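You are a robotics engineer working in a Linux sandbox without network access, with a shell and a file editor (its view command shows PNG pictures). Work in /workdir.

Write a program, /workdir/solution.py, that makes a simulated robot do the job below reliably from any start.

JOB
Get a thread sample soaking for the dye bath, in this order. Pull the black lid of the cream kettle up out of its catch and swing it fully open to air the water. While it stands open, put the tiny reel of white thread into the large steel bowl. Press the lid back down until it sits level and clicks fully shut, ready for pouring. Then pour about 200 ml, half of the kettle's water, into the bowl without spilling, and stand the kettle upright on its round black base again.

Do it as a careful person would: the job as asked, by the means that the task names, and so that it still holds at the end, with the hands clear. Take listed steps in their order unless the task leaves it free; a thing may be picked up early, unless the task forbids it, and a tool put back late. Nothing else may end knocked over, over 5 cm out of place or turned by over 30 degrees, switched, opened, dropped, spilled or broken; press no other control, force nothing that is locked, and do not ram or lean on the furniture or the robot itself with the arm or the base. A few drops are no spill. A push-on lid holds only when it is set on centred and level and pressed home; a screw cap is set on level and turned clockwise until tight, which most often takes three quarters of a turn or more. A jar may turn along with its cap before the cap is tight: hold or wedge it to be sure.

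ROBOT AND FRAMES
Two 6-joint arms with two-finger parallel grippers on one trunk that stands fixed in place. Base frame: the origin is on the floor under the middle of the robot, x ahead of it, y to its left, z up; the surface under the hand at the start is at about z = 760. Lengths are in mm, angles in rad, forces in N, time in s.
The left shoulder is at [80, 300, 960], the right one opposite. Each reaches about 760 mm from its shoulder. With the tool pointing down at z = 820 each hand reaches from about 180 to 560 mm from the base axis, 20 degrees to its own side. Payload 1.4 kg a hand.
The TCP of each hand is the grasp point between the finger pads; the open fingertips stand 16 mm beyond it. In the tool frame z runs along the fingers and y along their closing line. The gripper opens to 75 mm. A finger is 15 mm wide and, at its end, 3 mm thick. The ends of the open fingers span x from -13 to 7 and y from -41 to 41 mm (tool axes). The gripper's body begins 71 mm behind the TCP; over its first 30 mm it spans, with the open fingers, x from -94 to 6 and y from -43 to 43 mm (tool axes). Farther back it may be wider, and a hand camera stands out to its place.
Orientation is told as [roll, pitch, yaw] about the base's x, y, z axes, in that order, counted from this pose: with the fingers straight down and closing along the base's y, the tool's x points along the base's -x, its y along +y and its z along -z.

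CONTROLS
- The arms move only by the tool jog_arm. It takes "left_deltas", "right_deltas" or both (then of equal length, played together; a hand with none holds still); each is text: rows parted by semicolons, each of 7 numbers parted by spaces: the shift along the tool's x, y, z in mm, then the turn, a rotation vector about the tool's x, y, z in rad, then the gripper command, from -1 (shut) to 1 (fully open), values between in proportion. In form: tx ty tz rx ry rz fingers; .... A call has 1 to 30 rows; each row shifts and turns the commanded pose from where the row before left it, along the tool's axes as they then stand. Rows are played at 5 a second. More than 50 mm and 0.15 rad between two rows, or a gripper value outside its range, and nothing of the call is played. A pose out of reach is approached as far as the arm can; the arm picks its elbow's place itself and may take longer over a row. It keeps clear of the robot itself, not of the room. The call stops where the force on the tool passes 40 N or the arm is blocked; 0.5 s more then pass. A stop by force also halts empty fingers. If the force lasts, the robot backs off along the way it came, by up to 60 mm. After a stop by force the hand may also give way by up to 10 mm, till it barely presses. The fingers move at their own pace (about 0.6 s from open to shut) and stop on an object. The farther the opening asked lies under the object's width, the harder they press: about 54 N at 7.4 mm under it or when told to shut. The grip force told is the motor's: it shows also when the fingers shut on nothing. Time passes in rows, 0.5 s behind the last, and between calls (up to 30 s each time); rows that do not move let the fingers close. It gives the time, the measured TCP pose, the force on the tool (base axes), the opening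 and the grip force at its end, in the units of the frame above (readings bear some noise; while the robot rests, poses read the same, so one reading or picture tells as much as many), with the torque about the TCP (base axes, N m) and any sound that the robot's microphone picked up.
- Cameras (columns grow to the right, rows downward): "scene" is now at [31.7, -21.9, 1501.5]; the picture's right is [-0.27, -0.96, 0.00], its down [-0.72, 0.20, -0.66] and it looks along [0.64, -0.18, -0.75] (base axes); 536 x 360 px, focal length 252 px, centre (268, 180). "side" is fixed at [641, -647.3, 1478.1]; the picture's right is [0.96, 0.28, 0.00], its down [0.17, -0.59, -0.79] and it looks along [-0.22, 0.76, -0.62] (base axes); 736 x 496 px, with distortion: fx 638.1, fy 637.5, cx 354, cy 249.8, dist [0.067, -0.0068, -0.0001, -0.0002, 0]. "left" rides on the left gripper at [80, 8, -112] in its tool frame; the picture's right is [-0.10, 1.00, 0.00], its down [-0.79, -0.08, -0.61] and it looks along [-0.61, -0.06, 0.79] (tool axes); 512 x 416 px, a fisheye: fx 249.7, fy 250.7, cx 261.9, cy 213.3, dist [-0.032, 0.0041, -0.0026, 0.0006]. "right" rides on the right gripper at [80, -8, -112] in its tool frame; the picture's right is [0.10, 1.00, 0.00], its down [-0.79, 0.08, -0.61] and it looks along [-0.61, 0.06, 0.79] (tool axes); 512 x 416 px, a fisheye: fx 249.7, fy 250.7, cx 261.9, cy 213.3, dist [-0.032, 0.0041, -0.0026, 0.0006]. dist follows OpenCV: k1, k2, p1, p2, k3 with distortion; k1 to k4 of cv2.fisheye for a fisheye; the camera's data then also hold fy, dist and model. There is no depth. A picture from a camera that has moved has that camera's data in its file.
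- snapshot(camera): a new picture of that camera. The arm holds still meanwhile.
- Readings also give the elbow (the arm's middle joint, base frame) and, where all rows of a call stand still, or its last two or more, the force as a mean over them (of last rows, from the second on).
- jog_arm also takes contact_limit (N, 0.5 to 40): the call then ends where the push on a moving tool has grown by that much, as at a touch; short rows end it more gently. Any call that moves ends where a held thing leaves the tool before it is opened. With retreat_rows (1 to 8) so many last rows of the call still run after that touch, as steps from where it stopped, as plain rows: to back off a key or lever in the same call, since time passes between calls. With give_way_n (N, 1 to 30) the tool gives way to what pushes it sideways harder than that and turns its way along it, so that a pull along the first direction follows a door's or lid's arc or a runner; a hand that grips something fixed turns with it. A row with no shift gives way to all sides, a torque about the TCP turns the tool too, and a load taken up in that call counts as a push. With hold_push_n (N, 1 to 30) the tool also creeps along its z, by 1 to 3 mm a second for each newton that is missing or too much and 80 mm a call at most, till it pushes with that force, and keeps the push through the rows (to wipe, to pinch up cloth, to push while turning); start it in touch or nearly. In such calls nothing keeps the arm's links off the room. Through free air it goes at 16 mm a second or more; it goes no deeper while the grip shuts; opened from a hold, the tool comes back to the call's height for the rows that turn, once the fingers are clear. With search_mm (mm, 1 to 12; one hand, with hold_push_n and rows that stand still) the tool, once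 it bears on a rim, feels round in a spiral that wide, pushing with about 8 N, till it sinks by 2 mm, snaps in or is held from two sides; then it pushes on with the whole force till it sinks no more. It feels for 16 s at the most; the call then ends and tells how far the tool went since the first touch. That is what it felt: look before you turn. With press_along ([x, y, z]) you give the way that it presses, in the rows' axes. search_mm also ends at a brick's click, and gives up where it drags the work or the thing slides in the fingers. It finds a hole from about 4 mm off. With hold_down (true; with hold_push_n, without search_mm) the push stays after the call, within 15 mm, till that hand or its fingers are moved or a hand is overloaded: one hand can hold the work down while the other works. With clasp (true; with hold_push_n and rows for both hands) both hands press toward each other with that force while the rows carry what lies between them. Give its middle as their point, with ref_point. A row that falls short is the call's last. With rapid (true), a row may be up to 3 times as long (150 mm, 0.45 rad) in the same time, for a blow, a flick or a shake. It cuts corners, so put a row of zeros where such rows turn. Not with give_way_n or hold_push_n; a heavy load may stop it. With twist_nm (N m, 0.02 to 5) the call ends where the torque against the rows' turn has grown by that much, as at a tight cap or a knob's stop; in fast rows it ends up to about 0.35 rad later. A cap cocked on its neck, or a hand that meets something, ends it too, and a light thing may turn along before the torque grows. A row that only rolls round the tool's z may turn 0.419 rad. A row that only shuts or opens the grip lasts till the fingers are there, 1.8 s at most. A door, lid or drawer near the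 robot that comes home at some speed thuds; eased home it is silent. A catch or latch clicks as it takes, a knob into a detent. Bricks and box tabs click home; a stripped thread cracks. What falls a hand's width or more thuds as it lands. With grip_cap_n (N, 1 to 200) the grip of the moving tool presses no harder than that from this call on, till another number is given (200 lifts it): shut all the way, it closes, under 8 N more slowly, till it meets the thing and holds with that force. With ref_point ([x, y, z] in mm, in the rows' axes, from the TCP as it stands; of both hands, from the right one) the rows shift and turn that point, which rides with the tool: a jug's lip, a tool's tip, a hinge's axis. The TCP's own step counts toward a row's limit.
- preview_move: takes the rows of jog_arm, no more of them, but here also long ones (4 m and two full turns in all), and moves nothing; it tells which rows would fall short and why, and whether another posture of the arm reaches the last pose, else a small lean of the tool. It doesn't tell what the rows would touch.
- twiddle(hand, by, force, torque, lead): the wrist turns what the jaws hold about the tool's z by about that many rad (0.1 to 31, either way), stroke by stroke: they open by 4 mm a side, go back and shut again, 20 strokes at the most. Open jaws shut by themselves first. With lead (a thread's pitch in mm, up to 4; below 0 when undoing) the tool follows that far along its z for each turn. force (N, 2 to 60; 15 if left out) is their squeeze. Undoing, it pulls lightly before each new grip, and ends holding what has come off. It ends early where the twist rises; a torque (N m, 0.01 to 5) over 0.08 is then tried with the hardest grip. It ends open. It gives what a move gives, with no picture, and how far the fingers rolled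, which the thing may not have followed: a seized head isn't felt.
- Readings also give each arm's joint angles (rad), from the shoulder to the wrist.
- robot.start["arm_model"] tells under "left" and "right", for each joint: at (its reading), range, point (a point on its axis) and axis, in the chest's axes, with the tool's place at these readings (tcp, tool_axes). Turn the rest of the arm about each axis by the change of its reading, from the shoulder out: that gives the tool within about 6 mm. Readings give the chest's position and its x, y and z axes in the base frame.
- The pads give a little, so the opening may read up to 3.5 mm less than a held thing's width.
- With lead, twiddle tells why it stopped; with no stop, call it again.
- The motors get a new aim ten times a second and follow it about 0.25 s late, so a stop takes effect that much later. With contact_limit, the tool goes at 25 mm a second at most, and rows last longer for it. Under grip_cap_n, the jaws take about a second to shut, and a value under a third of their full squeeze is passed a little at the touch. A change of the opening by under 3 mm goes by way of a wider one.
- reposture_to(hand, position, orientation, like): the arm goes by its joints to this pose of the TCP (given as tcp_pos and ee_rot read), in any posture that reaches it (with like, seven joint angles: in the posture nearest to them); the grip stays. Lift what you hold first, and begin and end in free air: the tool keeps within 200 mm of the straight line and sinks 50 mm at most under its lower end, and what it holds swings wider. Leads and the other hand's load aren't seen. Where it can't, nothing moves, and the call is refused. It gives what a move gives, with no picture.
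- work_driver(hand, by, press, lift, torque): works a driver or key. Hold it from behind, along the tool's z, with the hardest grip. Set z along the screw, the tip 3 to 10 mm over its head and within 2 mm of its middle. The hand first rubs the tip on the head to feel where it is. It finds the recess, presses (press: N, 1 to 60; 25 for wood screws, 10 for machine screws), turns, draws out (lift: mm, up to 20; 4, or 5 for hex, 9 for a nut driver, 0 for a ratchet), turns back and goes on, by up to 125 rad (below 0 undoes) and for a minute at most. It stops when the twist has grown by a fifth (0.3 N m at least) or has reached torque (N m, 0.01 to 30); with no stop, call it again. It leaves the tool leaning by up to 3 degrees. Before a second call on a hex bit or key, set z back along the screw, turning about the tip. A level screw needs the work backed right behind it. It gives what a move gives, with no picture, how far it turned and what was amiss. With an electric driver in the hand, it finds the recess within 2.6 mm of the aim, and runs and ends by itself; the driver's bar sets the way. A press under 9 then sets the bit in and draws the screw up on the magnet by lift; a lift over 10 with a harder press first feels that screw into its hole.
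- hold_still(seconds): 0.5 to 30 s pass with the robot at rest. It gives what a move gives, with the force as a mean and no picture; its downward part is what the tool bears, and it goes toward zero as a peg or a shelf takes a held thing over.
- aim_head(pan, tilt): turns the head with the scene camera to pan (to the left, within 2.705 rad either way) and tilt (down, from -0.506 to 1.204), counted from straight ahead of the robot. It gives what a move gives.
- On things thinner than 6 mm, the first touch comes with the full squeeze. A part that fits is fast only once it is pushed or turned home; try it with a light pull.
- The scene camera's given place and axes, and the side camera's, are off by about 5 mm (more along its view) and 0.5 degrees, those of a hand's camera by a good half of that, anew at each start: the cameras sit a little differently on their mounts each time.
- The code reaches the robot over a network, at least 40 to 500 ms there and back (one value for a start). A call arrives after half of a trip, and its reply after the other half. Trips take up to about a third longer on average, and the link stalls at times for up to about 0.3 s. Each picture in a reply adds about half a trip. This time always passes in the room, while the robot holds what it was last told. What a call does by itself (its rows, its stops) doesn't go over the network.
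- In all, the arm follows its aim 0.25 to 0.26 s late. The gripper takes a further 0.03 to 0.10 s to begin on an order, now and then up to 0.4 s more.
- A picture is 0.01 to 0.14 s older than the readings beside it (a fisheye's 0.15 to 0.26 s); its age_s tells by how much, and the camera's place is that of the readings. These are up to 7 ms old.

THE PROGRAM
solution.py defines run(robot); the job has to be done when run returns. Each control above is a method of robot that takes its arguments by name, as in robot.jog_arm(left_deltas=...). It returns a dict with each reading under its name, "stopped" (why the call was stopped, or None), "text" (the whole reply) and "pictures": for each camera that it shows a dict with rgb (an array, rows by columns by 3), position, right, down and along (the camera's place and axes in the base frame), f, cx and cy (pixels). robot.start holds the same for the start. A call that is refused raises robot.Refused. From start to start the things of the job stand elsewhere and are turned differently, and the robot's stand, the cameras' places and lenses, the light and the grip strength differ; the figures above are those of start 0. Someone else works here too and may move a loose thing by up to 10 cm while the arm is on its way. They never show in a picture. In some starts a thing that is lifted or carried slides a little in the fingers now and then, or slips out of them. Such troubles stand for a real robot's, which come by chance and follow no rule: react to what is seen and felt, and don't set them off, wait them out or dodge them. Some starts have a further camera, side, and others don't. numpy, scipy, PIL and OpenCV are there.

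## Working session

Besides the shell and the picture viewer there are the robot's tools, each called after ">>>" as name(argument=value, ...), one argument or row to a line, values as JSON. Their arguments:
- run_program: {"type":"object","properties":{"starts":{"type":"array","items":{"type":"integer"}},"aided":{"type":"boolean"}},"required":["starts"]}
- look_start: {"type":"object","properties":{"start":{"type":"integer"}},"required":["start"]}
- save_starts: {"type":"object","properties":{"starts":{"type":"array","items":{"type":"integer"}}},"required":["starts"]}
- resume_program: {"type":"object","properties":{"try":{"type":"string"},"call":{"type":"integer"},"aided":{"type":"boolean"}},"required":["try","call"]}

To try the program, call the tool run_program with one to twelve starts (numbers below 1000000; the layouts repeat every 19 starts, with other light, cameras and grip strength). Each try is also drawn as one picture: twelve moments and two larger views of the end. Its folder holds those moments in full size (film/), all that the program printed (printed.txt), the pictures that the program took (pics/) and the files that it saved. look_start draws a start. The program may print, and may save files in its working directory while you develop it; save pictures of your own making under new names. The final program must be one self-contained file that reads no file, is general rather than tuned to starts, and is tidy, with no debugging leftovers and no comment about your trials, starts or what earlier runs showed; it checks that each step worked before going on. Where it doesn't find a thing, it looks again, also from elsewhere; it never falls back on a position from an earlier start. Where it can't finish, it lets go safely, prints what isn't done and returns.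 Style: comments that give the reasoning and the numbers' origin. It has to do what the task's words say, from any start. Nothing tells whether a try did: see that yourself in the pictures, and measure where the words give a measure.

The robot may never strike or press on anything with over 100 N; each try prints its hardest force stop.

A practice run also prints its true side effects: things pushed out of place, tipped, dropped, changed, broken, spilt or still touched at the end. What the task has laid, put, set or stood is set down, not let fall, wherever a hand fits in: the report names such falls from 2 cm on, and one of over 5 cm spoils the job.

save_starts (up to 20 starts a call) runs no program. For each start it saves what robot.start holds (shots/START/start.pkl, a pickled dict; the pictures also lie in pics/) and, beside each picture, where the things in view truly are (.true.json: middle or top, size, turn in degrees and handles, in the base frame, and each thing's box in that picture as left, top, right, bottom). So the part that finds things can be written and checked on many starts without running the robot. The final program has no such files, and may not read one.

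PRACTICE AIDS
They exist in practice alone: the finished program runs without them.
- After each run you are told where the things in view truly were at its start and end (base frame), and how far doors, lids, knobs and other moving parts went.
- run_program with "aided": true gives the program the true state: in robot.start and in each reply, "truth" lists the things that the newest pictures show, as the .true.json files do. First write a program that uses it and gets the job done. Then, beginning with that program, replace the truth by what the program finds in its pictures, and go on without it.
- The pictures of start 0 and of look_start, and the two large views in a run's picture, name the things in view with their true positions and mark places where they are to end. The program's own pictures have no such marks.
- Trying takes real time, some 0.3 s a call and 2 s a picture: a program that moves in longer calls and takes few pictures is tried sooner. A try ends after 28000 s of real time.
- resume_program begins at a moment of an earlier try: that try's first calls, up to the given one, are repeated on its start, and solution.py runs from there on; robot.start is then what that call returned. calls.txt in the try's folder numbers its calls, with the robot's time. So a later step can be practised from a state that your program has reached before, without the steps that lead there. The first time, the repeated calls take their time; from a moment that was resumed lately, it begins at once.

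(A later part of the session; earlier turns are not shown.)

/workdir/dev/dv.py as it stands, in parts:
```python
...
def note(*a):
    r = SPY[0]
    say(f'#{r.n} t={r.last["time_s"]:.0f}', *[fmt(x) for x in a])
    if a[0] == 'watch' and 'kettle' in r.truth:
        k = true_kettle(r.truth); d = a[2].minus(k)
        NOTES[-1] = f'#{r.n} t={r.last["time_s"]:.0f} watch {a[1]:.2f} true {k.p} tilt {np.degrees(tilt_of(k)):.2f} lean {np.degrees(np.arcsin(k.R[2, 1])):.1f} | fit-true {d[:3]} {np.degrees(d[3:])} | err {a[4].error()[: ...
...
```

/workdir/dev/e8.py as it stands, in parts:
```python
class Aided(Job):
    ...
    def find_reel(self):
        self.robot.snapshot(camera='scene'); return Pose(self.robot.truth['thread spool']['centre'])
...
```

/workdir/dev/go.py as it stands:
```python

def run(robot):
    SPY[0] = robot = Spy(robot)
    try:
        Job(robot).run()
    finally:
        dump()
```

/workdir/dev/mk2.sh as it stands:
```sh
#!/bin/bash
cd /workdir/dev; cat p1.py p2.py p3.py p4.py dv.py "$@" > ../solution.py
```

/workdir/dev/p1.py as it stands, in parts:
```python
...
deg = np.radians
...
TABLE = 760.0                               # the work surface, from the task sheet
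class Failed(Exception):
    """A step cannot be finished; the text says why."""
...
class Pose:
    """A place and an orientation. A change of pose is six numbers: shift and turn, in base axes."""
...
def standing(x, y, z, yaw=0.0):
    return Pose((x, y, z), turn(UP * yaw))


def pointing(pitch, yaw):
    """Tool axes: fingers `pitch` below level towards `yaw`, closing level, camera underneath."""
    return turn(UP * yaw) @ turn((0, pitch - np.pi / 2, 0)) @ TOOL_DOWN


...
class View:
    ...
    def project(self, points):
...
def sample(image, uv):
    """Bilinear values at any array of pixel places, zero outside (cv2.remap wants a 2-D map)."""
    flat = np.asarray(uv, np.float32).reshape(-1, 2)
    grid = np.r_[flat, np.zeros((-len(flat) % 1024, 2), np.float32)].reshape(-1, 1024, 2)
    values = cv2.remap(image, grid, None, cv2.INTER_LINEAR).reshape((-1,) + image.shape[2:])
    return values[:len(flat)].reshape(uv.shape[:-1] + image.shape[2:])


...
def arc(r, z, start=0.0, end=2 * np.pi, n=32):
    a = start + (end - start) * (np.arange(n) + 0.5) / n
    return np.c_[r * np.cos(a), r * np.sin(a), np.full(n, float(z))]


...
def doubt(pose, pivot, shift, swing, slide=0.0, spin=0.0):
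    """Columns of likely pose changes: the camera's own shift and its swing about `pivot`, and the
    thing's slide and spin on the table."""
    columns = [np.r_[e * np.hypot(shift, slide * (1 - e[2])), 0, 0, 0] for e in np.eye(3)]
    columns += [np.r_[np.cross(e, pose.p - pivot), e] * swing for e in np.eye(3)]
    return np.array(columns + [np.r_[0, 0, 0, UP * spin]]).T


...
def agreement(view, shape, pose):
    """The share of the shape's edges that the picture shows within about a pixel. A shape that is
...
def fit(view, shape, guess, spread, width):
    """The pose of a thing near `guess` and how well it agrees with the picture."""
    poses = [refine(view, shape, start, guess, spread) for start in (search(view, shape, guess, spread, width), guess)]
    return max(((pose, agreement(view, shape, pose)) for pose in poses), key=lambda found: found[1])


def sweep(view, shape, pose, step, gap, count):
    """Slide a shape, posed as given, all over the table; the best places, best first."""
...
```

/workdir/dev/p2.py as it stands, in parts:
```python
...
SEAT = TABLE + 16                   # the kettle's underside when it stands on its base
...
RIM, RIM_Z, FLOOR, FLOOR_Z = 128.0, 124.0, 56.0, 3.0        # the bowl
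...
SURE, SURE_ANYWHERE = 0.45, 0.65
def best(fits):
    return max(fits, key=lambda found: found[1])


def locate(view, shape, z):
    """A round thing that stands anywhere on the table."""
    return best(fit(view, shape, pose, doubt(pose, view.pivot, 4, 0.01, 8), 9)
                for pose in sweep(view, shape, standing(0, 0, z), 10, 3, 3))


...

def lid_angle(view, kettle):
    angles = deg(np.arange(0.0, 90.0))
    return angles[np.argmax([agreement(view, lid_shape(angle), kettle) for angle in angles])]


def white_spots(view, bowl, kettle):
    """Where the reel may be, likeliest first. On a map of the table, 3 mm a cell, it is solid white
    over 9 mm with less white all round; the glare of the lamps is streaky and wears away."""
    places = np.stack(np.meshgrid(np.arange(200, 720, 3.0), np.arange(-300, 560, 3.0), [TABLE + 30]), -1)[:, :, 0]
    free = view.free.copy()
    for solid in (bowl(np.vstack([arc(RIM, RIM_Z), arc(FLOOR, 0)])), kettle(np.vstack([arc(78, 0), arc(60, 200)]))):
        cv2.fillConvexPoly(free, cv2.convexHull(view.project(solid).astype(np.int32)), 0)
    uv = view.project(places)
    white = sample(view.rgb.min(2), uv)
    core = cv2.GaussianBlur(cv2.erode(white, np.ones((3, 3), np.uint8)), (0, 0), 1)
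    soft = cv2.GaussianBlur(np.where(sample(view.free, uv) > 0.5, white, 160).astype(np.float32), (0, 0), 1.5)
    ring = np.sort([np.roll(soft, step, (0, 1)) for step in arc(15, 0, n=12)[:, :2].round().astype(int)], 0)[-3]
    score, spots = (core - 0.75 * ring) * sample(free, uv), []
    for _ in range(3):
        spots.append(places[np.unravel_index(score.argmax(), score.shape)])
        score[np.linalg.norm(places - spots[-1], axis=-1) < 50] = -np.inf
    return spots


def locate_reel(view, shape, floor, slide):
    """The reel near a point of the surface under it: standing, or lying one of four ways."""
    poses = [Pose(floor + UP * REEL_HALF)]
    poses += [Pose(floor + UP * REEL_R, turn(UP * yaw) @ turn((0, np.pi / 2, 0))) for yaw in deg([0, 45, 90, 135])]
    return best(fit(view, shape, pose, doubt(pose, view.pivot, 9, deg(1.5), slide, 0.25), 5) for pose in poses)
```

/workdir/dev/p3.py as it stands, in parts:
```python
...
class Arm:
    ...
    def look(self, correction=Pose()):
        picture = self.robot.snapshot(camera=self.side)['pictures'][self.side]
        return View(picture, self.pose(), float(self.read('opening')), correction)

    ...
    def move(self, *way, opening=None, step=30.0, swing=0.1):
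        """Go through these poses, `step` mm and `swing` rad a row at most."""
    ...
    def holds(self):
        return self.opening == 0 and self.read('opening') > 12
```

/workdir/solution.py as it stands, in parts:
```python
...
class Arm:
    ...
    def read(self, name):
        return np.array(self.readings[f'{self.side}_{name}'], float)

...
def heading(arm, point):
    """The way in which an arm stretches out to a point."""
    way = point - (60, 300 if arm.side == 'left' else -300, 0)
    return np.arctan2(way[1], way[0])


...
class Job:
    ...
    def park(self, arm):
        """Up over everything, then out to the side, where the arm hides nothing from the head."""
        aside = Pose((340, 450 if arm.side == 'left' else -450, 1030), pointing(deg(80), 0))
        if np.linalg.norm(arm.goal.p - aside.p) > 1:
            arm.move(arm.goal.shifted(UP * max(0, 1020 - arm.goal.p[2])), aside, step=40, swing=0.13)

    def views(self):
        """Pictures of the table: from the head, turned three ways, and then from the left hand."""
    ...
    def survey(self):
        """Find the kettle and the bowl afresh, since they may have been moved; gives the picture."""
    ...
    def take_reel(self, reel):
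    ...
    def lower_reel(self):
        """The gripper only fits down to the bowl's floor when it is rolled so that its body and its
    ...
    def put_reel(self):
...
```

```bash
cd /workdir/dev; sed -n 1,330p p4.py
```

```text
# ------------------------------------------------------------------ where a hand can go

CAMERA = [[(x, y, z) for x, z in ((71, -119), (102, -123), (89, -105), (85, -136)) for y in (-4, 21)],
          [(x, y, z) for x in (-10, 80) for y in (0, 12) for z in (-116, -128)]]        # the left one and its stalk
HAND = np.vstack([fill(np.array(solid, float)) for solid in hand_solids(56) + CAMERA])


def clearance(tool, bowl, kettle):
    """The gap between the left hand, outside the bowl, and the bowl, the kettle or the table."""
    points = tool(HAND)
    r, z = np.hypot(*(points - bowl.p)[:, :2].T), points[:, 2] - TABLE
    wall = np.interp(z, WALL[:, 1], WALL[:, 0]) + np.where(z > RIM_Z - 15, 8, 3)
    to_bowl = np.hypot(np.maximum(r - wall, 0), np.maximum(z - RIM_Z, 0))
    to_kettle = np.hypot(*(points - kettle.p)[:, :2].T) - 120           # its switch stands out that far
    return min(to_bowl.min(), to_kettle.min(), z[HAND[:, 2] < -30].min())


def heading(arm, point):
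    """The way in which an arm stretches out to a point."""
    way = point - (60, 300 if arm.side == 'left' else -300, 0)
    return np.arctan2(way[1], way[0])


def pouring(tilt, home, spot, yaw):
    """The kettle on its way from over `home` to where its lip is over `spot`. It is there at 50
    degrees, well before water runs, and so high that its flank passes 25 mm over the bowl's rim."""
    part = min(tilt / deg(50), 1)
    height = np.interp(tilt, deg([0, 20, 30, 45, 60, 75, 90]), [146, 140, 128, 94, 60, 36, 25])
    lip = np.r_[(home(LIP) + part * (spot - home(LIP)))[:2], TABLE + RIM_Z + height]
    R = turn(UP * (home.yaw() + part * yaw)) @ turn((0, tilt, 0))
    return Pose(lip - R @ LIP, R)


def tilt_of(kettle):
    return np.arctan2(-kettle.R[2, 0], kettle.R[2, 2])


# ------------------------------------------------------------------ the job

MIDDLE = np.array([0.0, 0.0, 100.0])
FULL, HALF = 12.6, 10.6             # the kettle's weight (N) with 400 and 200 ml, from the arm's sag
BALANCE = np.array([-16.0, 0.0, 65.0])
FIRST_DROP, HALF_POURED = deg(76), deg(83.3)


class Job:
    def __init__(self, robot):
        self.robot = robot
        readings = dict(robot.start)
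        self.left, self.right = Arm(robot, 'left', readings), Arm(robot, 'right', readings)
        self.lid, self.poured = 0.0, False
        self.kettle = self.bowl = None              # where they stand
        self.reel_hold = self.reel_taken = None     # the held reel in the tool frame; where the hand took it
        self.level = self.hold = self.free_lead = None

    def park(self, arm):
        """Up over everything, then out to the side, where the arm hides nothing from the head."""
        aside = Pose((340, 450 if arm.side == 'left' else -450, 1030), pointing(deg(80), 0))
        if np.linalg.norm(arm.goal.p - aside.p) > 1:
            arm.move(arm.goal.shifted(UP * max(0, 1020 - arm.goal.p[2])), aside, step=40, swing=0.13)

    def views(self):
        """Pictures of the table: from the head, turned three ways, and then from the left hand."""
        for pan, tilt in ((0.05, 0.9), (-0.3, 0.75), (0.35, 0.75)):
            self.robot.aim_head(pan=pan, tilt=tilt)
            yield View(self.robot.snapshot(camera='scene')['pictures']['scene'])
        self.left.move(Pose((300, 150, 1120), pointing(deg(55), deg(-15))))
        view = self.left.look()
        self.park(self.left)
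        yield view

    def survey(self):
        """Find the kettle and the bowl afresh, since they may have been moved; gives the picture."""
        for view in self.views():
            (kettle, one), (bowl, other) = locate_kettle(view), locate(view, bowl_shape, TABLE)
            note('survey', one, other, kettle, bowl)
            if min(one, other) > SURE_ANYWHERE:
                if kettle.lean() > deg(15):
                    raise Failed('the kettle does not stand upright')
                self.kettle = standing(*kettle(MIDDLE)[:2], SEAT, kettle.yaw())
                self.bowl = standing(*bowl(UP * RIM_Z)[:2], TABLE)
                return view
        raise Failed('the kettle or the bowl is not to be seen')

    def look_from(self, arm, tool, shape, thing, width, first=False):
        """Look at a thing from near by. The hand lies up to 2 cm and 6 degrees from its readings, so
        the thing is placed anew in the readings' own terms, each time from nearer."""
        arm.move(tool, step=30, swing=0.12)
        arm.settle(4, 2)
        view = arm.look()
        thing, score = fit(view, shape, thing, doubt(thing, view.pivot, 11 if first else 5, deg(4 if first else 2), 5, 0.1), width)
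        if score < SURE:
            raise Failed('the thing is not where it was')
        return thing, view

    # ---- the lid

    def at_knob(self, kettle, pitch, back):
        """The knob is gripped from the robot's side, along the hinge, so that the wrist need only roll."""
        return kettle @ lid_pose(self.lid) @ Pose(KNOB, pointing(deg(pitch), deg(-80))).back(back)

    def take_knob(self):
        arm = self.right
        self.survey()
        arm.opening = 50
        kettle, view = self.look_from(arm, self.at_knob(self.kettle, 35, 130), kettle_body, self.kettle, 9, True)
        self.lid = lid_angle(view, kettle)
        note('lid', np.degrees(self.lid))
        kettle, _ = self.look_from(arm, self.at_knob(kettle, 30, 55), kettle_shape(self.lid), kettle, 9)
        arm.move(self.at_knob(kettle, 30, 3), step=12)
        arm.settle()
        arm.grip(17, 26)                            # the knob is 23 mm wide
        return kettle

    def swing_lid(self, kettle, end):
        hold = (kettle @ lid_pose(self.lid)).inv() @ self.right.goal
        self.right.move(*[kettle @ lid_pose(angle) @ hold for angle in np.linspace(self.lid, end, 25)[1:]])
        self.lid = np.clip(end, 0, LID_OPEN)

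    def leave_knob(self, kettle):
        """Let go, draw back and measure how far the lid stands open."""
        arm = self.right
        arm.move(opening=50)
        arm.move(arm.goal.back(110), step=15)
        kettle, view = self.look_from(arm, arm.goal, kettle_body, kettle, 9)
        self.lid = lid_angle(view, kettle)
        note('lid', np.degrees(self.lid))

    def open_lid(self):
        kettle = self.take_knob()
        self.swing_lid(kettle, LID_OPEN + deg(4))   # the wrist trails by some 3 degrees
        self.leave_knob(kettle)
        if self.lid < LID_OPEN - deg(6):
            raise Failed('the lid is not fully open')

    def shut_lid(self):
        arm = self.right
        kettle = self.take_knob()
        if self.lid < deg(15):                      # a lid that is down already is lifted, to hear it catch
            self.swing_lid(kettle, deg(25))
        arm.heard = ''
        self.swing_lid(kettle, deg(-1))
        for _ in range(12):                         # the arm is soft: each step presses about 1 N harder
            arm.move(arm.goal.shifted(-5 * UP))
            if 'click' in arm.heard:
                break
        note('click', 'click' in arm.heard, _)
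        arm.move(arm.pose())
        self.leave_knob(kettle)
        if 'click' not in arm.heard or self.lid > deg(4):
            raise Failed('the lid has not clicked shut')

    # ---- the reel

    def find_reel(self):
        """Hold the left camera over the white spots that the head sees, and then over the rest of the
        table's front, until one has the reel's shape."""
        arm = self.left
        for place in white_spots(self.survey(), self.bowl, self.kettle) + [(400, y) for y in (330, 130, -50)]:
            over = np.array([np.clip(place[0] - 60, 280, 400), np.clip(place[1], -50, 450), 1030])
            arm.move(Pose(over, pointing(deg(80), heading(arm, over) / 2)), opening=75, step=40, swing=0.13)
            view = arm.look()
            for spot in white_spots(view, self.bowl, self.kettle):
                reel, score = locate_reel(view, reel_shape, np.r_[spot[:2], TABLE], 6)
                note('reel?', spot, score, reel)
                if score > SURE_ANYWHERE:
                    return reel
        return None

    def reel_grasp(self, reel):
        """The steepest way down to the reel that keeps the hand off the bowl and the kettle. A lying
        reel is gripped across or along its hole, and so high that the fingertips clear the table."""
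        arm, axis = self.left, reel.R[:, 2]
        ahead, upright = heading(arm, reel.p), abs(axis[2]) > 0.7
        first = 0 if upright else np.arctan2(axis[1], axis[0]) - ahead
        swings = (first + deg(np.arange(0, 360, 30 if upright else 90)) + np.pi) % (2 * np.pi) - np.pi
        choices = []
        for pitch in (80, 65, 50):
            for swing in swings:
                tool = Pose(reel.p + UP * (10 if upright else 5), pointing(deg(pitch), ahead + swing))
                gap = min(clearance(tool.back(back), self.bowl, self.kettle) for back in (0, 40, 80, 130))
                choices.append((min(gap, 30) + pitch / 10 - 3 * abs(swing) - 8 * abs(tool.R[:, 1] @ axis), tool))
        for _, tool in sorted(choices, key=lambda choice: -choice[0]):
            if arm.reaches(tool) and arm.reaches(tool.back(140)):
                return tool
        raise Failed('the reel is out of reach')

    def take_reel(self, reel):
        arm, tool = self.left, self.reel_grasp(reel)
        offset = tool.p - reel.p
        arm.move(Pose(np.r_[tool.back(140).p[:2], 1020], tool.R), opening=50 + 22 * abs(tool.R[:, 1] @ reel.R[:, 2]))
        for back in (140, 55):
            reel, _ = self.look_from(arm, Pose(reel.p + offset, tool.R).back(back), reel_shape, reel, 5)
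        arm.move(Pose(reel.p + offset, tool.R), step=12)
        arm.settle()
        arm.grip(20, 46)                            # 25 mm over the thread, 43 mm long
        self.reel_hold, self.reel_taken = arm.goal.inv() @ reel, arm.goal
        arm.move(arm.goal.back(80), step=15)
        arm.move(Pose(np.r_[arm.goal.p[:2], 1000], tool.R))

    def lower_reel(self):
        """The gripper only fits down to the bowl's floor when it is rolled so that its body and its
        camera lie across the arm, and the reel goes a little beyond and beside the floor's middle."""
        arm, hold = self.left, self.reel_hold
        ahead, half = turn(UP * heading(arm, self.bowl.p)), arm.read('opening') / 2 + 3
        tips = [(x, y, 16) for x in (-13, 7) for y in (-half, half)]
        lowest = np.vstack([hold(arc(REEL_R, -REEL_HALF)), hold(arc(REEL_R, REEL_HALF)), tips]) - hold.p
        over = ahead @ (-40, 0, 130)
        for pitch in range(72, 45, -2):
            R = ahead @ pointing(deg(pitch), 0) @ turn(UP * deg(100))
            spot = ahead @ (np.interp(pitch, (60, 72), (40, 28)), 27, FLOOR_Z + 1 - (lowest @ R[2]).min()) - R @ hold.p
            if all(arm.reaches(Pose(self.bowl.p + spot + over * part, R)) for part in (0, 1.5)):
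                break
        else:
            raise Failed('the bowl is out of reach')
        note('place pitch', pitch)
        bowl = self.bowl
        for part in (1.5, 1.0):
            bowl, _ = self.look_from(arm, Pose(bowl.p + spot + over * part, R), bowl_shape, bowl, 9, part > 1)
        down = Pose(bowl.p + spot, R)
        arm.move(down.shifted(over * 0.1), step=15)
        arm.settle(2, 2)
        arm.move(down, step=6)
        note('down', arm)
        if not arm.holds() or np.linalg.norm(arm.error()[:3]) > 15:
            raise Failed('the reel has not come down on the floor of the bowl')
        arm.move(opening=2 * half + 12)
        arm.move(down.shifted(over * 1.2), step=15)
        bowl, view = self.look_from(arm, arm.goal, bowl_shape, bowl, 9)
        note('in bowl', *locate_reel(view, reel_on_steel, bowl(UP * FLOOR_Z), 20))

    def put_reel(self):
        if self.left.holds():
            self.survey()
        else:
            reel = self.find_reel()
            if reel is None:
                raise Failed('the reel is not to be seen')
            self.take_reel(reel)
        self.lower_reel()

    # ---- the pour

    def post_watcher(self):
        """Stand the left hand's camera where it sees the kettle from the side all the way, and level
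        its pictures by the kettle and the bowl, which stand at known heights."""
        arm = self.left
        place = np.r_[self.bowl.p[:2] + (-240, 10), 1025]
        way = 0.55 * self.kettle.p + 0.45 * self.bowl.p - place
        arm.opening = 75
        post = Pose(place, pointing(deg(19), np.arctan2(way[1], way[0]) + deg(5)))
        kettle, view = self.look_from(arm, post, kettle_shape(0), self.kettle, 9, True)
        bowl, score = fit(view, bowl_shape, self.bowl, doubt(self.bowl, view.pivot, 11, deg(4), 5), 9)
        if score < SURE:
            raise Failed('the bowl is not where it was')
        rim, span = bowl(UP * RIM_Z), bowl(UP * RIM_Z) - kettle(MIDDLE)
        up = unit(kettle.R[:, 2] + bowl.R[:, 2])
        up = unit(up + span * (TABLE + RIM_Z - SEAT - MIDDLE[2] - up @ span) / (span @ span))
        self.level = Pose(self.bowl(UP * RIM_Z), turn(np.cross(up, UP))) @ Pose(-rim)
        note('levelled', (self.level @ kettle), (self.level @ bowl))
        self.kettle = (self.level @ kettle).upright(MIDDLE)

    def watch(self):
        """Where the held kettle truly is, and with that how it now hangs in the hand."""
        view, guess = self.left.look(self.level), self.right.pose() @ self.hold
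        spread = np.c_[doubt(guess, guess(HANDLE), 4, deg(2.5)), doubt(guess, guess(MIDDLE), 2, deg(1))]
        for wide in (1, 4):                         # it may have slid in the fingers
            kettle, score = fit(view, kettle_shape(0), guess, spread * wide, 9)
            if score > 0.6:
                break
        note('watch', score, kettle, np.degrees(tilt_of(kettle)), self.right)
        if score < SURE:
            raise Failed('the kettle is not to be seen in the hand')
        self.hold = self.right.pose().inv() @ kettle
        return kettle, view

    def carry(self, kettle):
        arm = self.right
        arm.lead += 0.7 * arm.error()
        arm.bear(kettle @ self.hold.inv())
        return self.watch()

    def follow(self, view, shape, thing):
        """A thing on the table in the watcher's picture: where it was, unless it has been moved."""
        for slide in (4, 50):
            found, score = fit(view, shape, thing, doubt(thing, view.pivot, 1, 0.003, slide), 7)
            if score > SURE_ANYWHERE:
                moved = np.linalg.norm((found.p - thing.p)[:2]) > 6
                if moved: note('MOVED', thing, found)
                return Pose(np.r_[found.p[:2], thing.p[2]], thing.R) if moved else thing
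        note('not followed', score)
        return None

    def take_kettle(self):
        """Grip the upright of the handle from the side, one finger inside it: so the pads bear the
        kettle's leverage flat on, and the pour is a roll of the wrist."""
        arm, grasp = self.right, Pose(HANDLE, pointing(deg(15), deg(-90)))
        arm.opening, kettle = 55, self.kettle
        for back in (120, 45):
            kettle, _ = self.look_from(arm, kettle @ grasp.back(back), kettle_shape(0), kettle, 9, back > 100)
        arm.move(kettle @ grasp.back(-10), step=10)
        arm.settle()
        arm.grip(17, 26)                            # the handle is 22 mm thick
        self.hold, self.free_lead = arm.goal.inv() @ self.kettle, arm.lead.copy()
        arm.move()
        self.watch()

    def lift_kettle(self):
        arm = self.right
        arm.balance, arm.weight = self.hold(BALANCE), HALF if self.poured else FULL
        arm.bear(arm.goal)
        for height in (30, 60):
            kettle, _ = self.carry(self.kettle.shifted(UP * height))
        if kettle.p[2] < SEAT + 30:
            raise Failed('the kettle has not come off its base')

    def plan_pour(self):
        """The way to tilt: the lip 60 mm inside the rim, drawn round towards the robot as far as needed."""
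        arm = self.right
        for around in (15, 35, 55):
            for yaw in (0, 10, -10, 20):
                spot = standing(*self.bowl.p, self.kettle.yaw() + deg(yaw - around))((60 - RIM, 0, 0))
                way = [pouring(deg(tilt), self.kettle, spot, deg(yaw)) @ self.hold.inv() for tilt in (50, 68, 84)]
                if all(arm.reaches(tool) and arm.reaches(arm.braced(tool)) for tool in way):
                    note('plan', around, yaw)
                    return lambda tilt: pouring(tilt, self.kettle, spot, deg(yaw))
        raise Failed('the bowl is out of reach of the kettle')

    def pour(self):
```

```bash
cd /workdir/dev; sed -n 331,800p p4.py
```

```text
        arm, tilted = self.right, self.plan_pour()
        try:
            for tilt in (12, 25, 38, 50, 60, 68, 72):
                kettle, view = self.carry(tilted(deg(tilt)))
                bowl = self.follow(view, bowl_shape, self.bowl)
                if bowl is None:
                    raise Failed('the bowl is gone')
                if bowl is not self.bowl:
                    self.bowl = bowl
                    tilted = self.plan_pour()
                    self.carry(tilted(deg(tilt)))
            aim = FIRST_DROP - deg(1.5)
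            for _ in range(16):
                aim = min(aim + deg(1.5), HALF_POURED)
                kettle, view = self.carry(tilted(aim))
                arm.weight = min(arm.weight, np.interp(aim, (FIRST_DROP, HALF_POURED), (FULL, HALF)))
                if tilt_of(kettle) > HALF_POURED - deg(0.3):
                    break
            else:
                raise Failed('the kettle does not tilt far enough')
            self.robot.hold_still(seconds=8)
            self.watch()
            self.poured = True
        finally:
            if arm.holds():
                now = tilt_of(arm.pose() @ self.hold)
                for tilt in deg([76, 66, 54, 40, 25, 12, 0]):
                    if tilt < now - deg(2):
                        self.carry(tilted(tilt))

    def stand_kettle(self):
        """Lower the kettle into the dish of its base, which leaves it 5 mm of play, and hand the
        weight over. Tells whether it sits there."""
        arm = self.right
        _, view = self.carry(self.kettle.shifted(UP * 90))
        base = self.follow(view, base_shape, self.kettle.shifted(UP * (TABLE - SEAT)))
        if base is not None:
            self.kettle = base.shifted(UP * (SEAT - TABLE))
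        for height in (50, 30, 18, 18, 9, 1, -3):
            kettle, _ = self.carry(self.kettle.shifted(UP * height))
            if kettle.p[2] < SEAT + 2:
                break
        arm.weight, arm.lead = 0.0, self.free_lead.copy()
        arm.bear(arm.pose())
        off = self.watch()[0].minus(self.kettle)
        note('off', off[:3], np.degrees(off[3:]))
        return np.linalg.norm(off[:2]) < 7 and abs(off[2]) < 3.5 and np.linalg.norm(off[3:5]) < deg(2.2)

    def pour_water(self):
        self.survey()
        self.post_watcher()
        self.take_kettle()
        for _ in range(4):
            self.lift_kettle()
            if not self.poured:
                self.pour()
            if self.stand_kettle():
                return
        raise Failed('the kettle does not sit on its base')

    # ---- all of it

    def clear_hands(self):
        """After a step, done or not: the kettle down, the hands drawn back the way they came, and
        parked. A reel in the left hand stays there."""
        if self.right.weight and self.right.holds():
            self.stand_kettle()
        self.right.weight = 0.0
        for arm in (self.right, self.left):
            if arm.opening == 0 and not (arm is self.left and arm.holds()):
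                arm.move(arm.pose(), opening=50)
            if arm.goal.p[2] < 1020 or arm.goal.p[0] > 420:
                arm.move(next((arm.goal.back(mm) for mm in (110, 60) if arm.reaches(arm.goal.back(mm))), arm.goal), step=15)
            self.park(arm)

    def attempt(self, name, step):
        for _ in range(5):
            try:
                step()
                done = True
            except (Failed, self.robot.Refused) as trouble:
                print(f'{name}: {trouble}')
                note('TROUBLE', name, trouble)
                done = False
            self.clear_hands()
            if done:
                return True
        return False

    def run(self):
        for arm in (self.right, self.left):
            arm.move(arm.goal.shifted((-40, 0, 130)))
            self.park(arm)
        steps = [('open the lid', self.open_lid), ('put the reel into the bowl', self.put_reel),
                 ('shut the lid', self.shut_lid), ('pour and stand the kettle back', self.pour_water)]
        while steps and self.attempt(*steps[0]):
            steps.pop(0)
        print('not done: ' + ', '.join(name for name, _ in steps) if steps else 'done')
```

```bash
cd /workdir/dev; ./mk2.sh go.py; python -c "import ast;ast.parse(open('../solution.py').read())"; cat peak.sh; cat show.py; ls ../runs | tail -5
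```

```text
#!/bin/bash
for d in /workdir/runs/$1*; do echo -n "$(basename $d) "; grep -h 'watch' $d/notes.txt | awk '{for(i=1;i<=NF;i++) if($i=="tilt") print $(i+1), $0}' | sort -n | tail -1 | cut -d' ' -f2- | cut -c1-125; done
#!/usr/bin/env python3
# show.py run n[:gamma] ... [--full] [--H=400]: the pictures of these calls with their fits
import sys
exec(open('/workdir/dev/p1.py').read()+open('/workdir/dev/p2.py').read())
from dbg2 import *
def logview(e):
    if e['camera'] in('left','right'): v=View(e['cam'],hand_pose(e['read'],e['camera']),e['read'][e['camera']+'_opening'])
    else: v=View(e['cam'])
    return v
def shape_of(f):
    s=globals()[f['name']]
    return s(f['angle']) if f['angle'] is not None else s
def load(run):
    return pickle.load(open(sorted(glob.glob(f'/workdir/runs/{run}*/log.pkl'))[0],'rb'))
if __name__=='__main__':
    args=[a for a in sys.argv[1:] if not a.startswith('--')]; full='--full' in sys.argv; raw='--raw' in sys.argv
    H=int(([a[4:] for a in sys.argv if a.startswith('--H=')] or [400])[0]); ims=[]
    for a in args:
        if not a.isdigit() or a.startswith('0'): L={e['n']:e for e in load(a)}; continue
        e=L[int(a)]; v=logview(e)
        if full or not e['fits']:
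            sc=H/v.rgb.shape[0]; im=cv2.resize((255*(v.rgb/255)**.75).astype(np.uint8),None,fx=sc,fy=sc,interpolation=cv2.INTER_CUBIC)
            for f in ([] if raw else e['fits']):
                v.pose=Pose(*f['view']); P=Pose(*f['pose']); o=shape_of(f)(P.inv()(v.pose.p))
                for p in v.project(P(o[:,:3])): cv2.circle(im,tuple((((p+.5)*sc-.5)*16).astype(int).tolist()),16,(255,0,0),-1,cv2.LINE_AA,4)
            if e['camera']!='scene': im=np.ascontiguousarray(im[::-1,::-1])
            cv2.putText(im,a,(4,16),0,.55,(255,255,0),2); ims.append(im)
        else:
            for f in e['fits']:
                v.pose=Pose(*f['view']); im=overlay(v,Pose(*f['pose']),shape_of(f),H,pad=20)
                if e['camera']!='scene': im=np.ascontiguousarray(im[::-1,::-1])
                cv2.putText(im,f"{a} {f['score']:.2f}",(4,16),0,.55,(255,255,0),2); ims.append(im)
    sheet(ims)
017_start12
017_start13
018_start10
018_start12
018_start13
```

>>> run_program(
  starts=[0],
  aided=true,
)

```text
start 0: the program ran to its end; ended at 134 s after 68 calls; force stops 0; side effects: none; picture: runs/019_start0/film.png
truly, at the start (base frame, mm): kettle lid middle [561.0, -143.0, 975.0], turned to -0.0 degrees (shut 0.0, open 82.0); thread spool middle [393.0, 220.0, 781.0], turned -48.0 degrees; dye bowl middle [580.0, 120.0, 822.0], turned -90.0 degrees; kettle middle [560.0, -171.0, 874.0], turned -90.0 degrees; kettle switch middle [463.0, -195.0, 798.0], turned to 0.0 degrees (shut 0.0, open 14.0); kettle plug middle [540.0, -380.0, 781.0], turned -90.0 degrees; kettle base cord middle [569.0, -268.0, 769.0]; kettle base middle [560.0, -140.0, 771.0], turned -90.0 degrees; ball winder core middle [740.0, -180.0, 807.0], turned -90.0 degrees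; ball winder core middle [800.0, -260.0, 807.0], turned -90.0 degrees; ball winder crank middle [660.0, -620.0, 823.0], turned to 0.0 degrees (shut 0.0, open 360.0); taut yarn hank middle [676.0, 600.0, 813.0], turned -90.0 degrees
truly, at the end (base frame, mm): kettle lid middle [563.0, -196.0, 1032.0], turned to 81.9 degrees (shut 0.0, open 82.0); thread spool middle [393.0, 220.0, 781.0], turned -48.0 degrees; dye bowl middle [580.0, 120.0, 822.0], turned -90.0 degrees; kettle middle [561.0, -174.0, 874.0], turned -88.0 degrees; kettle plug middle [540.0, -380.0, 781.0], turned -90.0 degrees; kettle switch middle [466.0, -202.0, 798.0], turned to 0.0 degrees (shut 0.0, open 14.0); kettle base cord middle [569.0, -268.0, 769.0]; ball winder crank middle [660.0, -620.0, 823.0], turned to 0.0 degrees (shut 0.0, open 360.0); taut yarn hank middle [676.0, 600.0, 813.0], turned -90.0 degrees
truly, parts that move: kettle lid turns from 0 (shut) to 82 (open) degrees: -0 at the start, -0 to 82 on the way, 81.9 at the end; kettle switch turns from 0 (shut) to 14 (open) degrees: 0 at the start, 0 to 0 on the way, 0 at the end; ball winder crank turns from 0 (shut) to 360 (open) degrees: 0 at the start, 0 to 0 on the way, 0 at the end
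put the reel into the bowl: the thing is not where it was
put the reel into the bowl: the thing is not where it was
put the reel into the bowl: the thing is not where it was
put the reel into the bowl: the thing is not where it was
put the reel into the bowl: the thing is not where it was
not done: put the reel into the bowl, shut the lid, pour and stand the kettle back
```

```bash
cd /workdir/runs/019_start0; head -60 notes.txt | cut -c1-220
```

```text
      fit #6 kettle_round 0.92 [ 4.7 -2.9  5.5] [ 0.  -0.2 -0.1]
      fit #6 kettle_round 0.76 [4.  1.6 7.7] [ 0.2 -0.3 -0. ]
      fit #6 kettle_body 0.94 [-0.5  0.3 -0.2] [0.  0.1 0.7]
      fit #6 bowl_shape 0.9 [-14.   -5.6   3.8] [ 0.1 -0.2 -0.1]
#6 t=9 survey 0.94 0.90 <[ 559.2 -127.6  781.2] [-0.2 -0.1 90.6]> <[581.  129.4 763.8] [ 0.1 -0.2 -0.1]>
      fit #9 kettle_body 0.92 [ -5.4 -14.8  -4.5] [-1.3  1.   2. ]
#9 t=17 lid 0.00
      fit #12 kettle_shape 0.83 [ 3.7 -3.5 -0.7] [-0.2 -0.3 -0.6]
      fit #20 kettle_body 0.86 [ 1.5 -6.1 -3.5] [-1.  -0.6  1. ]
#20 t=37 lid 80.00
      fit #24 kettle_round 0.9 [-4.   4.2  2.5] [0.2 0.  0. ]
      fit #24 kettle_round 0.73 [3.8 1.7 7.9] [ 0.2 -0.3 -0. ]
      fit #24 kettle_body 0.93 [-1.   0.3  0.5] [0. 0. 3.]
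      fit #24 bowl_shape 0.9 [-14.   -5.6   3.8] [ 0.1 -0.2 -0.1]
#24 t=45 survey 0.93 0.90 <[ 560.  -130.5  779. ] [ 0.1 -0.3 93. ]> <[581.  129.4 763.8] [ 0.1 -0.2 -0.1]>
      fit #26 reel_shape 0.58 [ 1.8 -2.3 -2.2] [ 0.1 -0.2 -0.7]
      fit #26 reel_shape 0.82 [ 0.7 -1.2  7.7] [-0.4 -0.5  0.7]
      fit #26 reel_shape 0.51 [-12.9 -15.    6.4] [-1.   0.9  5.6]
      fit #26 reel_shape 0.53 [ -3.3 -14.5   8.3] [ -1.1   0.4 -15.4]
      fit #26 reel_shape 0.51 [ 19.3 -19.5   5.8] [-1.1 -0.7 -2.5]
#26 t=50 reel? [218.  81. 790.] 0.82 <[218.7  79.8 781.7] [-44.   89.4 -43.3]>
      fit #30 reel_shape 0.21 [-4.8 18.7 -0.5] [ 2.5  0.6 -4.8]
#30 t=56 TROUBLE put the reel into the bowl the thing is not where it was
      fit #34 kettle_round 0.91 [-4.   4.2  2.7] [0.2 0.  0. ]
      fit #34 kettle_round 0.75 [3.9 1.5 7.8] [ 0.2 -0.3 -0. ]
      fit #34 kettle_body 0.94 [-1.1  0.4  0.6] [0. 0. 3.]
      fit #34 bowl_shape 0.9 [-14.   -5.6   3.8] [ 0.1 -0.3 -0.1]
#34 t=63 survey 0.94 0.90 <[ 559.9 -130.4  779.2] [ 0.1 -0.2 93. ]> <[581.  129.4 763.8] [ 0.1 -0.3 -0.1]>
      fit #36 reel_shape 0.5 [ 0.2 -2.  -0.6] [-0.2 -0.2 -0.1]
      fit #36 reel_shape 0.84 [-0.6 -1.2  5.7] [-0.3 -0.4  0.9]
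      fit #36 reel_shape 0.48 [-14.4 -14.2   7.7] [-1.1  1.1  2.4]
      fit #36 reel_shape 0.43 [-12.6 -14.6  11.3] [ -1.2   1.  -27.4]
      fit #36 reel_shape 0.5 [ 18.3 -18.    6. ] [-1.  -0.6 -3.5]
#36 t=69 reel? [221.  81. 790.] 0.84 <[220.4  79.8 779.7] [-41.   89.5 -40.1]>
      fit #39 reel_shape 0.18 [-8.4 -7.  -1.4] [-0.9  1.   1.2]
#39 t=74 TROUBLE put the reel into the bowl the thing is not where it was
      fit #43 kettle_round 0.91 [-4.   4.2  2.7] [0.2 0.  0. ]
      fit #43 kettle_round 0.75 [3.7 1.5 8. ] [ 0.2 -0.3 -0. ]
      fit #43 kettle_body 0.93 [-1.1  0.4  0.5] [0. 0. 3.]
      fit #43 bowl_shape 0.9 [-14.   -5.6   3.8] [ 0.1 -0.2 -0.1]
#43 t=82 survey 0.93 0.90 <[ 559.9 -130.4  779.2] [ 0.1 -0.2 93. ]> <[581.  129.4 763.8] [ 0.1 -0.2 -0.1]>
      fit #45 reel_shape 0.57 [-1.5 -1.3 -3.3] [ 0.3 -0.1 -2.2]
      fit #45 reel_shape 0.86 [-3.1 -0.3  7.4] [-0.4 -0.2  1.2]
      fit #45 reel_shape 0.46 [-16.3 -14.2   6.4] [-1.   1.1  5.8]
      fit #45 reel_shape 0.54 [ -7.  -13.3  10. ] [ -1.1   0.7 -14. ]
      fit #45 reel_shape 0.51 [ 16.4 -17.7   5.7] [-1.  -0.5 -0.9]
#45 t=87 reel? [224.  81. 790.] 0.86 <[220.9  80.7 781.4] [-65.7  89.6 -64.5]>
      fit #48 reel_shape 0.13 [-10.8  -5.9  -1.7] [-0.7  1.3  1.7]
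#48 t=92 TROUBLE put the reel into the bowl the thing is not where it was
      fit #52 kettle_round 0.91 [-4.   4.2  2.6] [0.2 0.  0. ]
      fit #52 kettle_round 0.74 [3.8 1.5 7.9] [ 0.2 -0.3 -0. ]
      fit #52 kettle_body 0.93 [-1.   0.4  0.6] [0. 0. 3.]
      fit #52 bowl_shape 0.9 [-14.   -5.6   3.8] [ 0.1 -0.3 -0.1]
#52 t=99 survey 0.93 0.90 <[ 559.9 -130.4  779.2] [ 0.1 -0.2 93. ]> <[581.  129.4 763.8] [ 0.1 -0.3 -0.1]>
      fit #54 reel_shape 0.52 [ 0.9 -3.9 -1.7] [-0.  -0.1 -1.6]
      fit #54 reel_shape 0.85 [-0.7 -3.2  6.9] [-0.5 -0.3  1.2]
      fit #54 reel_shape 0.47 [-14.3 -15.9  10. ] [-1.2  1.1  1.5]
      fit #54 reel_shape 0.5 [ -4.5 -16.1  10.2] [ -1.3   0.5 -12.8]
      fit #54 reel_shape 0.55 [ 18.6 -20.    6.4] [-1.1 -0.6 -1.7]
#54 t=104 reel? [221.  84. 790.] 0.85 <[220.3  80.8 780.9] [-61.7  89.5 -60.5]>
```

```bash
cd /workdir/dev; ./show.py 019_start0 24 26 --full --H=480
```

```text
(no output)
```

View /tmp/a.png

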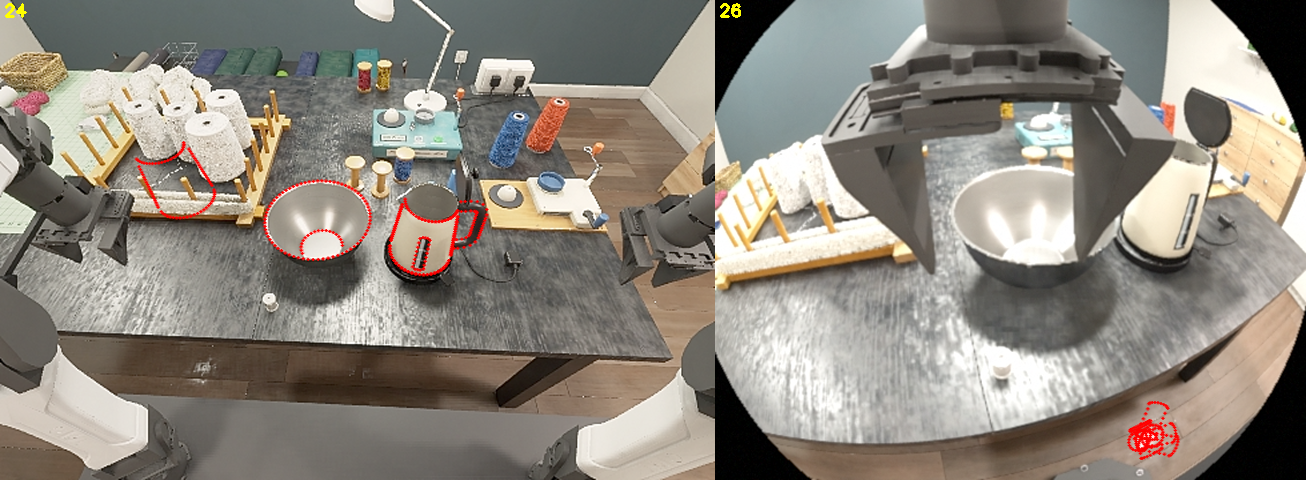

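```bash
cd /workdir/dev; python - <<'E'
import re
s=open('p2.py').read()
a=s.index('def locate(view'); b=s.index('def lid_angle')
s=s[:a]+'''def candidates(view, shape, z):
    """The three best fits of a round thing that stands anywhere on the table."""
    return [fit(view, shape, pose, doubt(pose, view.pivot, 4, 0.01, 8), 9)
            for pose in sweep(view, shape, standing(0, 0, z), 10, 3, 3)]


def locate_kettle(view):
    """First the cone, then the way that handle and gauge are turned; a cone of yarn has neither."""
    fits = []
    for cone, _ in candidates(view, kettle_round, SEAT):
        turned = [cone @ standing(0, 0, 0, yaw) for yaw in deg(np.arange(0, 360, 6))]
        guess = max(turned, key=lambda pose: agreement(view, kettle_body, pose))
        fits.append(fit(view, kettle_body, guess, doubt(guess, view.pivot, 3, 0.005, 3, 0.08), 9))
    return best(fits)


'''+s[b:]
a=s.index('def white_spots'); b=s.index('def locate_reel')
s=s[:a]+'''def white_spots(view, bowl, kettle, middle, radius):
    """Where the reel may be within `radius` of `middle`, likeliest first. On a map of the table, 3 mm a
    cell, it is solid white over 9 mm with less white all round; the lamps' glare is streaky and wears away."""
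    steps = np.arange(-radius - 60, radius + 60, 3.0)
    places = np.stack(np.meshgrid(middle[0] + steps, middle[1] + steps, [TABLE + 30]), -1)[:, :, 0]
    free = view.free.copy()
    for solid in (bowl(np.vstack([arc(RIM, RIM_Z), arc(FLOOR, 0)])), kettle(np.vstack([arc(78, 0), arc(60, 200)]))):
        cv2.fillConvexPoly(free, cv2.convexHull(view.project(solid).astype(np.int32)), 0)
    uv = view.project(places)
    white = sample(view.rgb.min(2), uv)
    core = cv2.GaussianBlur(cv2.erode(white, np.ones((3, 3), np.uint8)), (0, 0), 1)
    soft = cv2.GaussianBlur(np.where(sample(view.free, uv) > 0.5, white, 160).astype(np.float32), (0, 0), 1.5)
    ring = np.sort([np.roll(soft, step, (0, 1)) for step in arc(15, 0, n=12)[:, :2].round().astype(int)], 0)[-3]
    score, spots = (core - 0.75 * ring) * sample(free, uv), []
    score[(np.linalg.norm(places[..., :2] - middle[:2], axis=-1) > radius) | (places[..., 0] < 270)] = -np.inf
    for _ in range(3):
        spots.append(places[np.unravel_index(score.argmax(), score.shape)])
        score[np.linalg.norm(places - spots[-1], axis=-1) < 30] = -np.inf
    return spots


'''+s[b:]
open('p2.py','w').write(s)
s=open('p4.py').read()
s=s.replace("locate_kettle(view), locate(view, bowl_shape, TABLE)","locate_kettle(view), best(candidates(view, bowl_shape, TABLE))")
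a=s.index('    def find_reel'); b=s.index('    def reel_grasp')
s=s[:a]+'''    def find_reel(self):
        """A white spot is the reel if it is still there, and has the reel's shape, when the left camera
        looks from over it: glare and things on the floor shift with the eye."""
        arm = self.left
        for view in self.views():
            for place in white_spots(view, self.bowl, self.kettle, (340, 200), 310):
                over = np.array([np.clip(place[0] - 70, 280, 400), np.clip(place[1], -50, 450), 990])
                arm.move(Pose(over, pointing(deg(80), heading(arm, over) / 2)), opening=75, step=40, swing=0.13)
                near = arm.look()
                reel, score = best(locate_reel(near, reel_shape, np.r_[spot[:2], TABLE], 6)
                                   for spot in white_spots(near, self.bowl, self.kettle, place, 55))
                note('reel?', place, score, reel)
                if score > SURE_ANYWHERE:
                    return reel
            self.park(arm)
        raise Failed('the reel is not to be seen')

'''+s[b:]
a=s.index('    def put_reel'); b=s.index('    # ---- the pour')
s=s[:a]+'''    def put_reel(self):
        self.survey()
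        if not self.left.holds():
            self.take_reel(self.find_reel())
        self.lower_reel()

'''+s[b:]
open('p4.py','w').write(s)
E
./mk2.sh go.py; cat t16.py
```

```text
exec(open('p1.py').read()+open('p2.py').read()+open('p3.py').read()+open('p4.py').read())
from dbg2 import *
import time
out=[]
for s in range(19):
    v,T=shot(s,'scene'); t=time.time()
    k,sk=locate_kettle(v); b,sb=locate(v,bowl_shape,TABLE)
    sp=white_spots(v,b,k)
    out.append(f"{s}: {sk:.2f} {sb:.2f} yaw{np.degrees(k.yaw()):.0f} {[int(np.linalg.norm(p-T['thread spool']['centre'])) for p in sp]}")
print(' | '.join(out))
```

>>> run_program(
  starts=[0],
  aided=true,
)

```text
start 0: the program ran to its end; ended at 296 s after 174 calls; force stops 0; side effects: none; picture: runs/020_start0/film.png
truly, at the start (base frame, mm): kettle lid middle [561.0, -143.0, 975.0], turned to -0.0 degrees (shut 0.0, open 82.0); thread spool middle [393.0, 220.0, 781.0], turned -48.0 degrees; dye bowl middle [580.0, 120.0, 822.0], turned -90.0 degrees; kettle middle [560.0, -171.0, 874.0], turned -90.0 degrees; kettle switch middle [463.0, -195.0, 798.0], turned to 0.0 degrees (shut 0.0, open 14.0); kettle plug middle [540.0, -380.0, 781.0], turned -90.0 degrees; kettle base cord middle [569.0, -268.0, 769.0]; kettle base middle [560.0, -140.0, 771.0], turned -90.0 degrees; ball winder core middle [740.0, -180.0, 807.0], turned -90.0 degrees; ball winder core middle [800.0, -260.0, 807.0], turned -90.0 degrees; ball winder crank middle [660.0, -620.0, 823.0], turned to 0.0 degrees (shut 0.0, open 360.0); taut yarn hank middle [676.0, 600.0, 813.0], turned -90.0 degrees
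truly, at the end (base frame, mm): kettle lid middle [560.0, -147.0, 975.0], turned to -0.0 degrees (shut 0.0, open 82.0); thread spool middle [598.0, 117.0, 778.0], turned 134.0 degrees; dye bowl middle [580.0, 120.0, 822.0], turned -90.0 degrees; kettle middle [562.0, -175.0, 874.0], turned -87.0 degrees; kettle plug middle [540.0, -380.0, 781.0], turned -90.0 degrees; kettle switch middle [467.0, -205.0, 798.0], turned to 0.0 degrees (shut 0.0, open 14.0); kettle base cord middle [569.0, -268.0, 769.0]; ball winder crank middle [660.0, -620.0, 823.0], turned to 0.0 degrees (shut 0.0, open 360.0); taut yarn hank middle [676.0, 600.0, 813.0], turned -90.0 degrees
truly, parts that move: kettle lid turns from 0 (shut) to 82 (open) degrees: -0 at the start, -0 to 82 on the way, -0 at the end; kettle switch turns from 0 (shut) to 14 (open) degrees: 0 at the start, 0 to 0 on the way, 0 at the end; ball winder crank turns from 0 (shut) to 360 (open) degrees: 0 at the start, 0 to 0 on the way, 0 at the end; ball winder chuck turns from 0 (shut) to 360 (open) degrees: 0 at the start, 0 to 0 on the way, 0 at the end
put the reel into the bowl: the thing is not where it was
done
```

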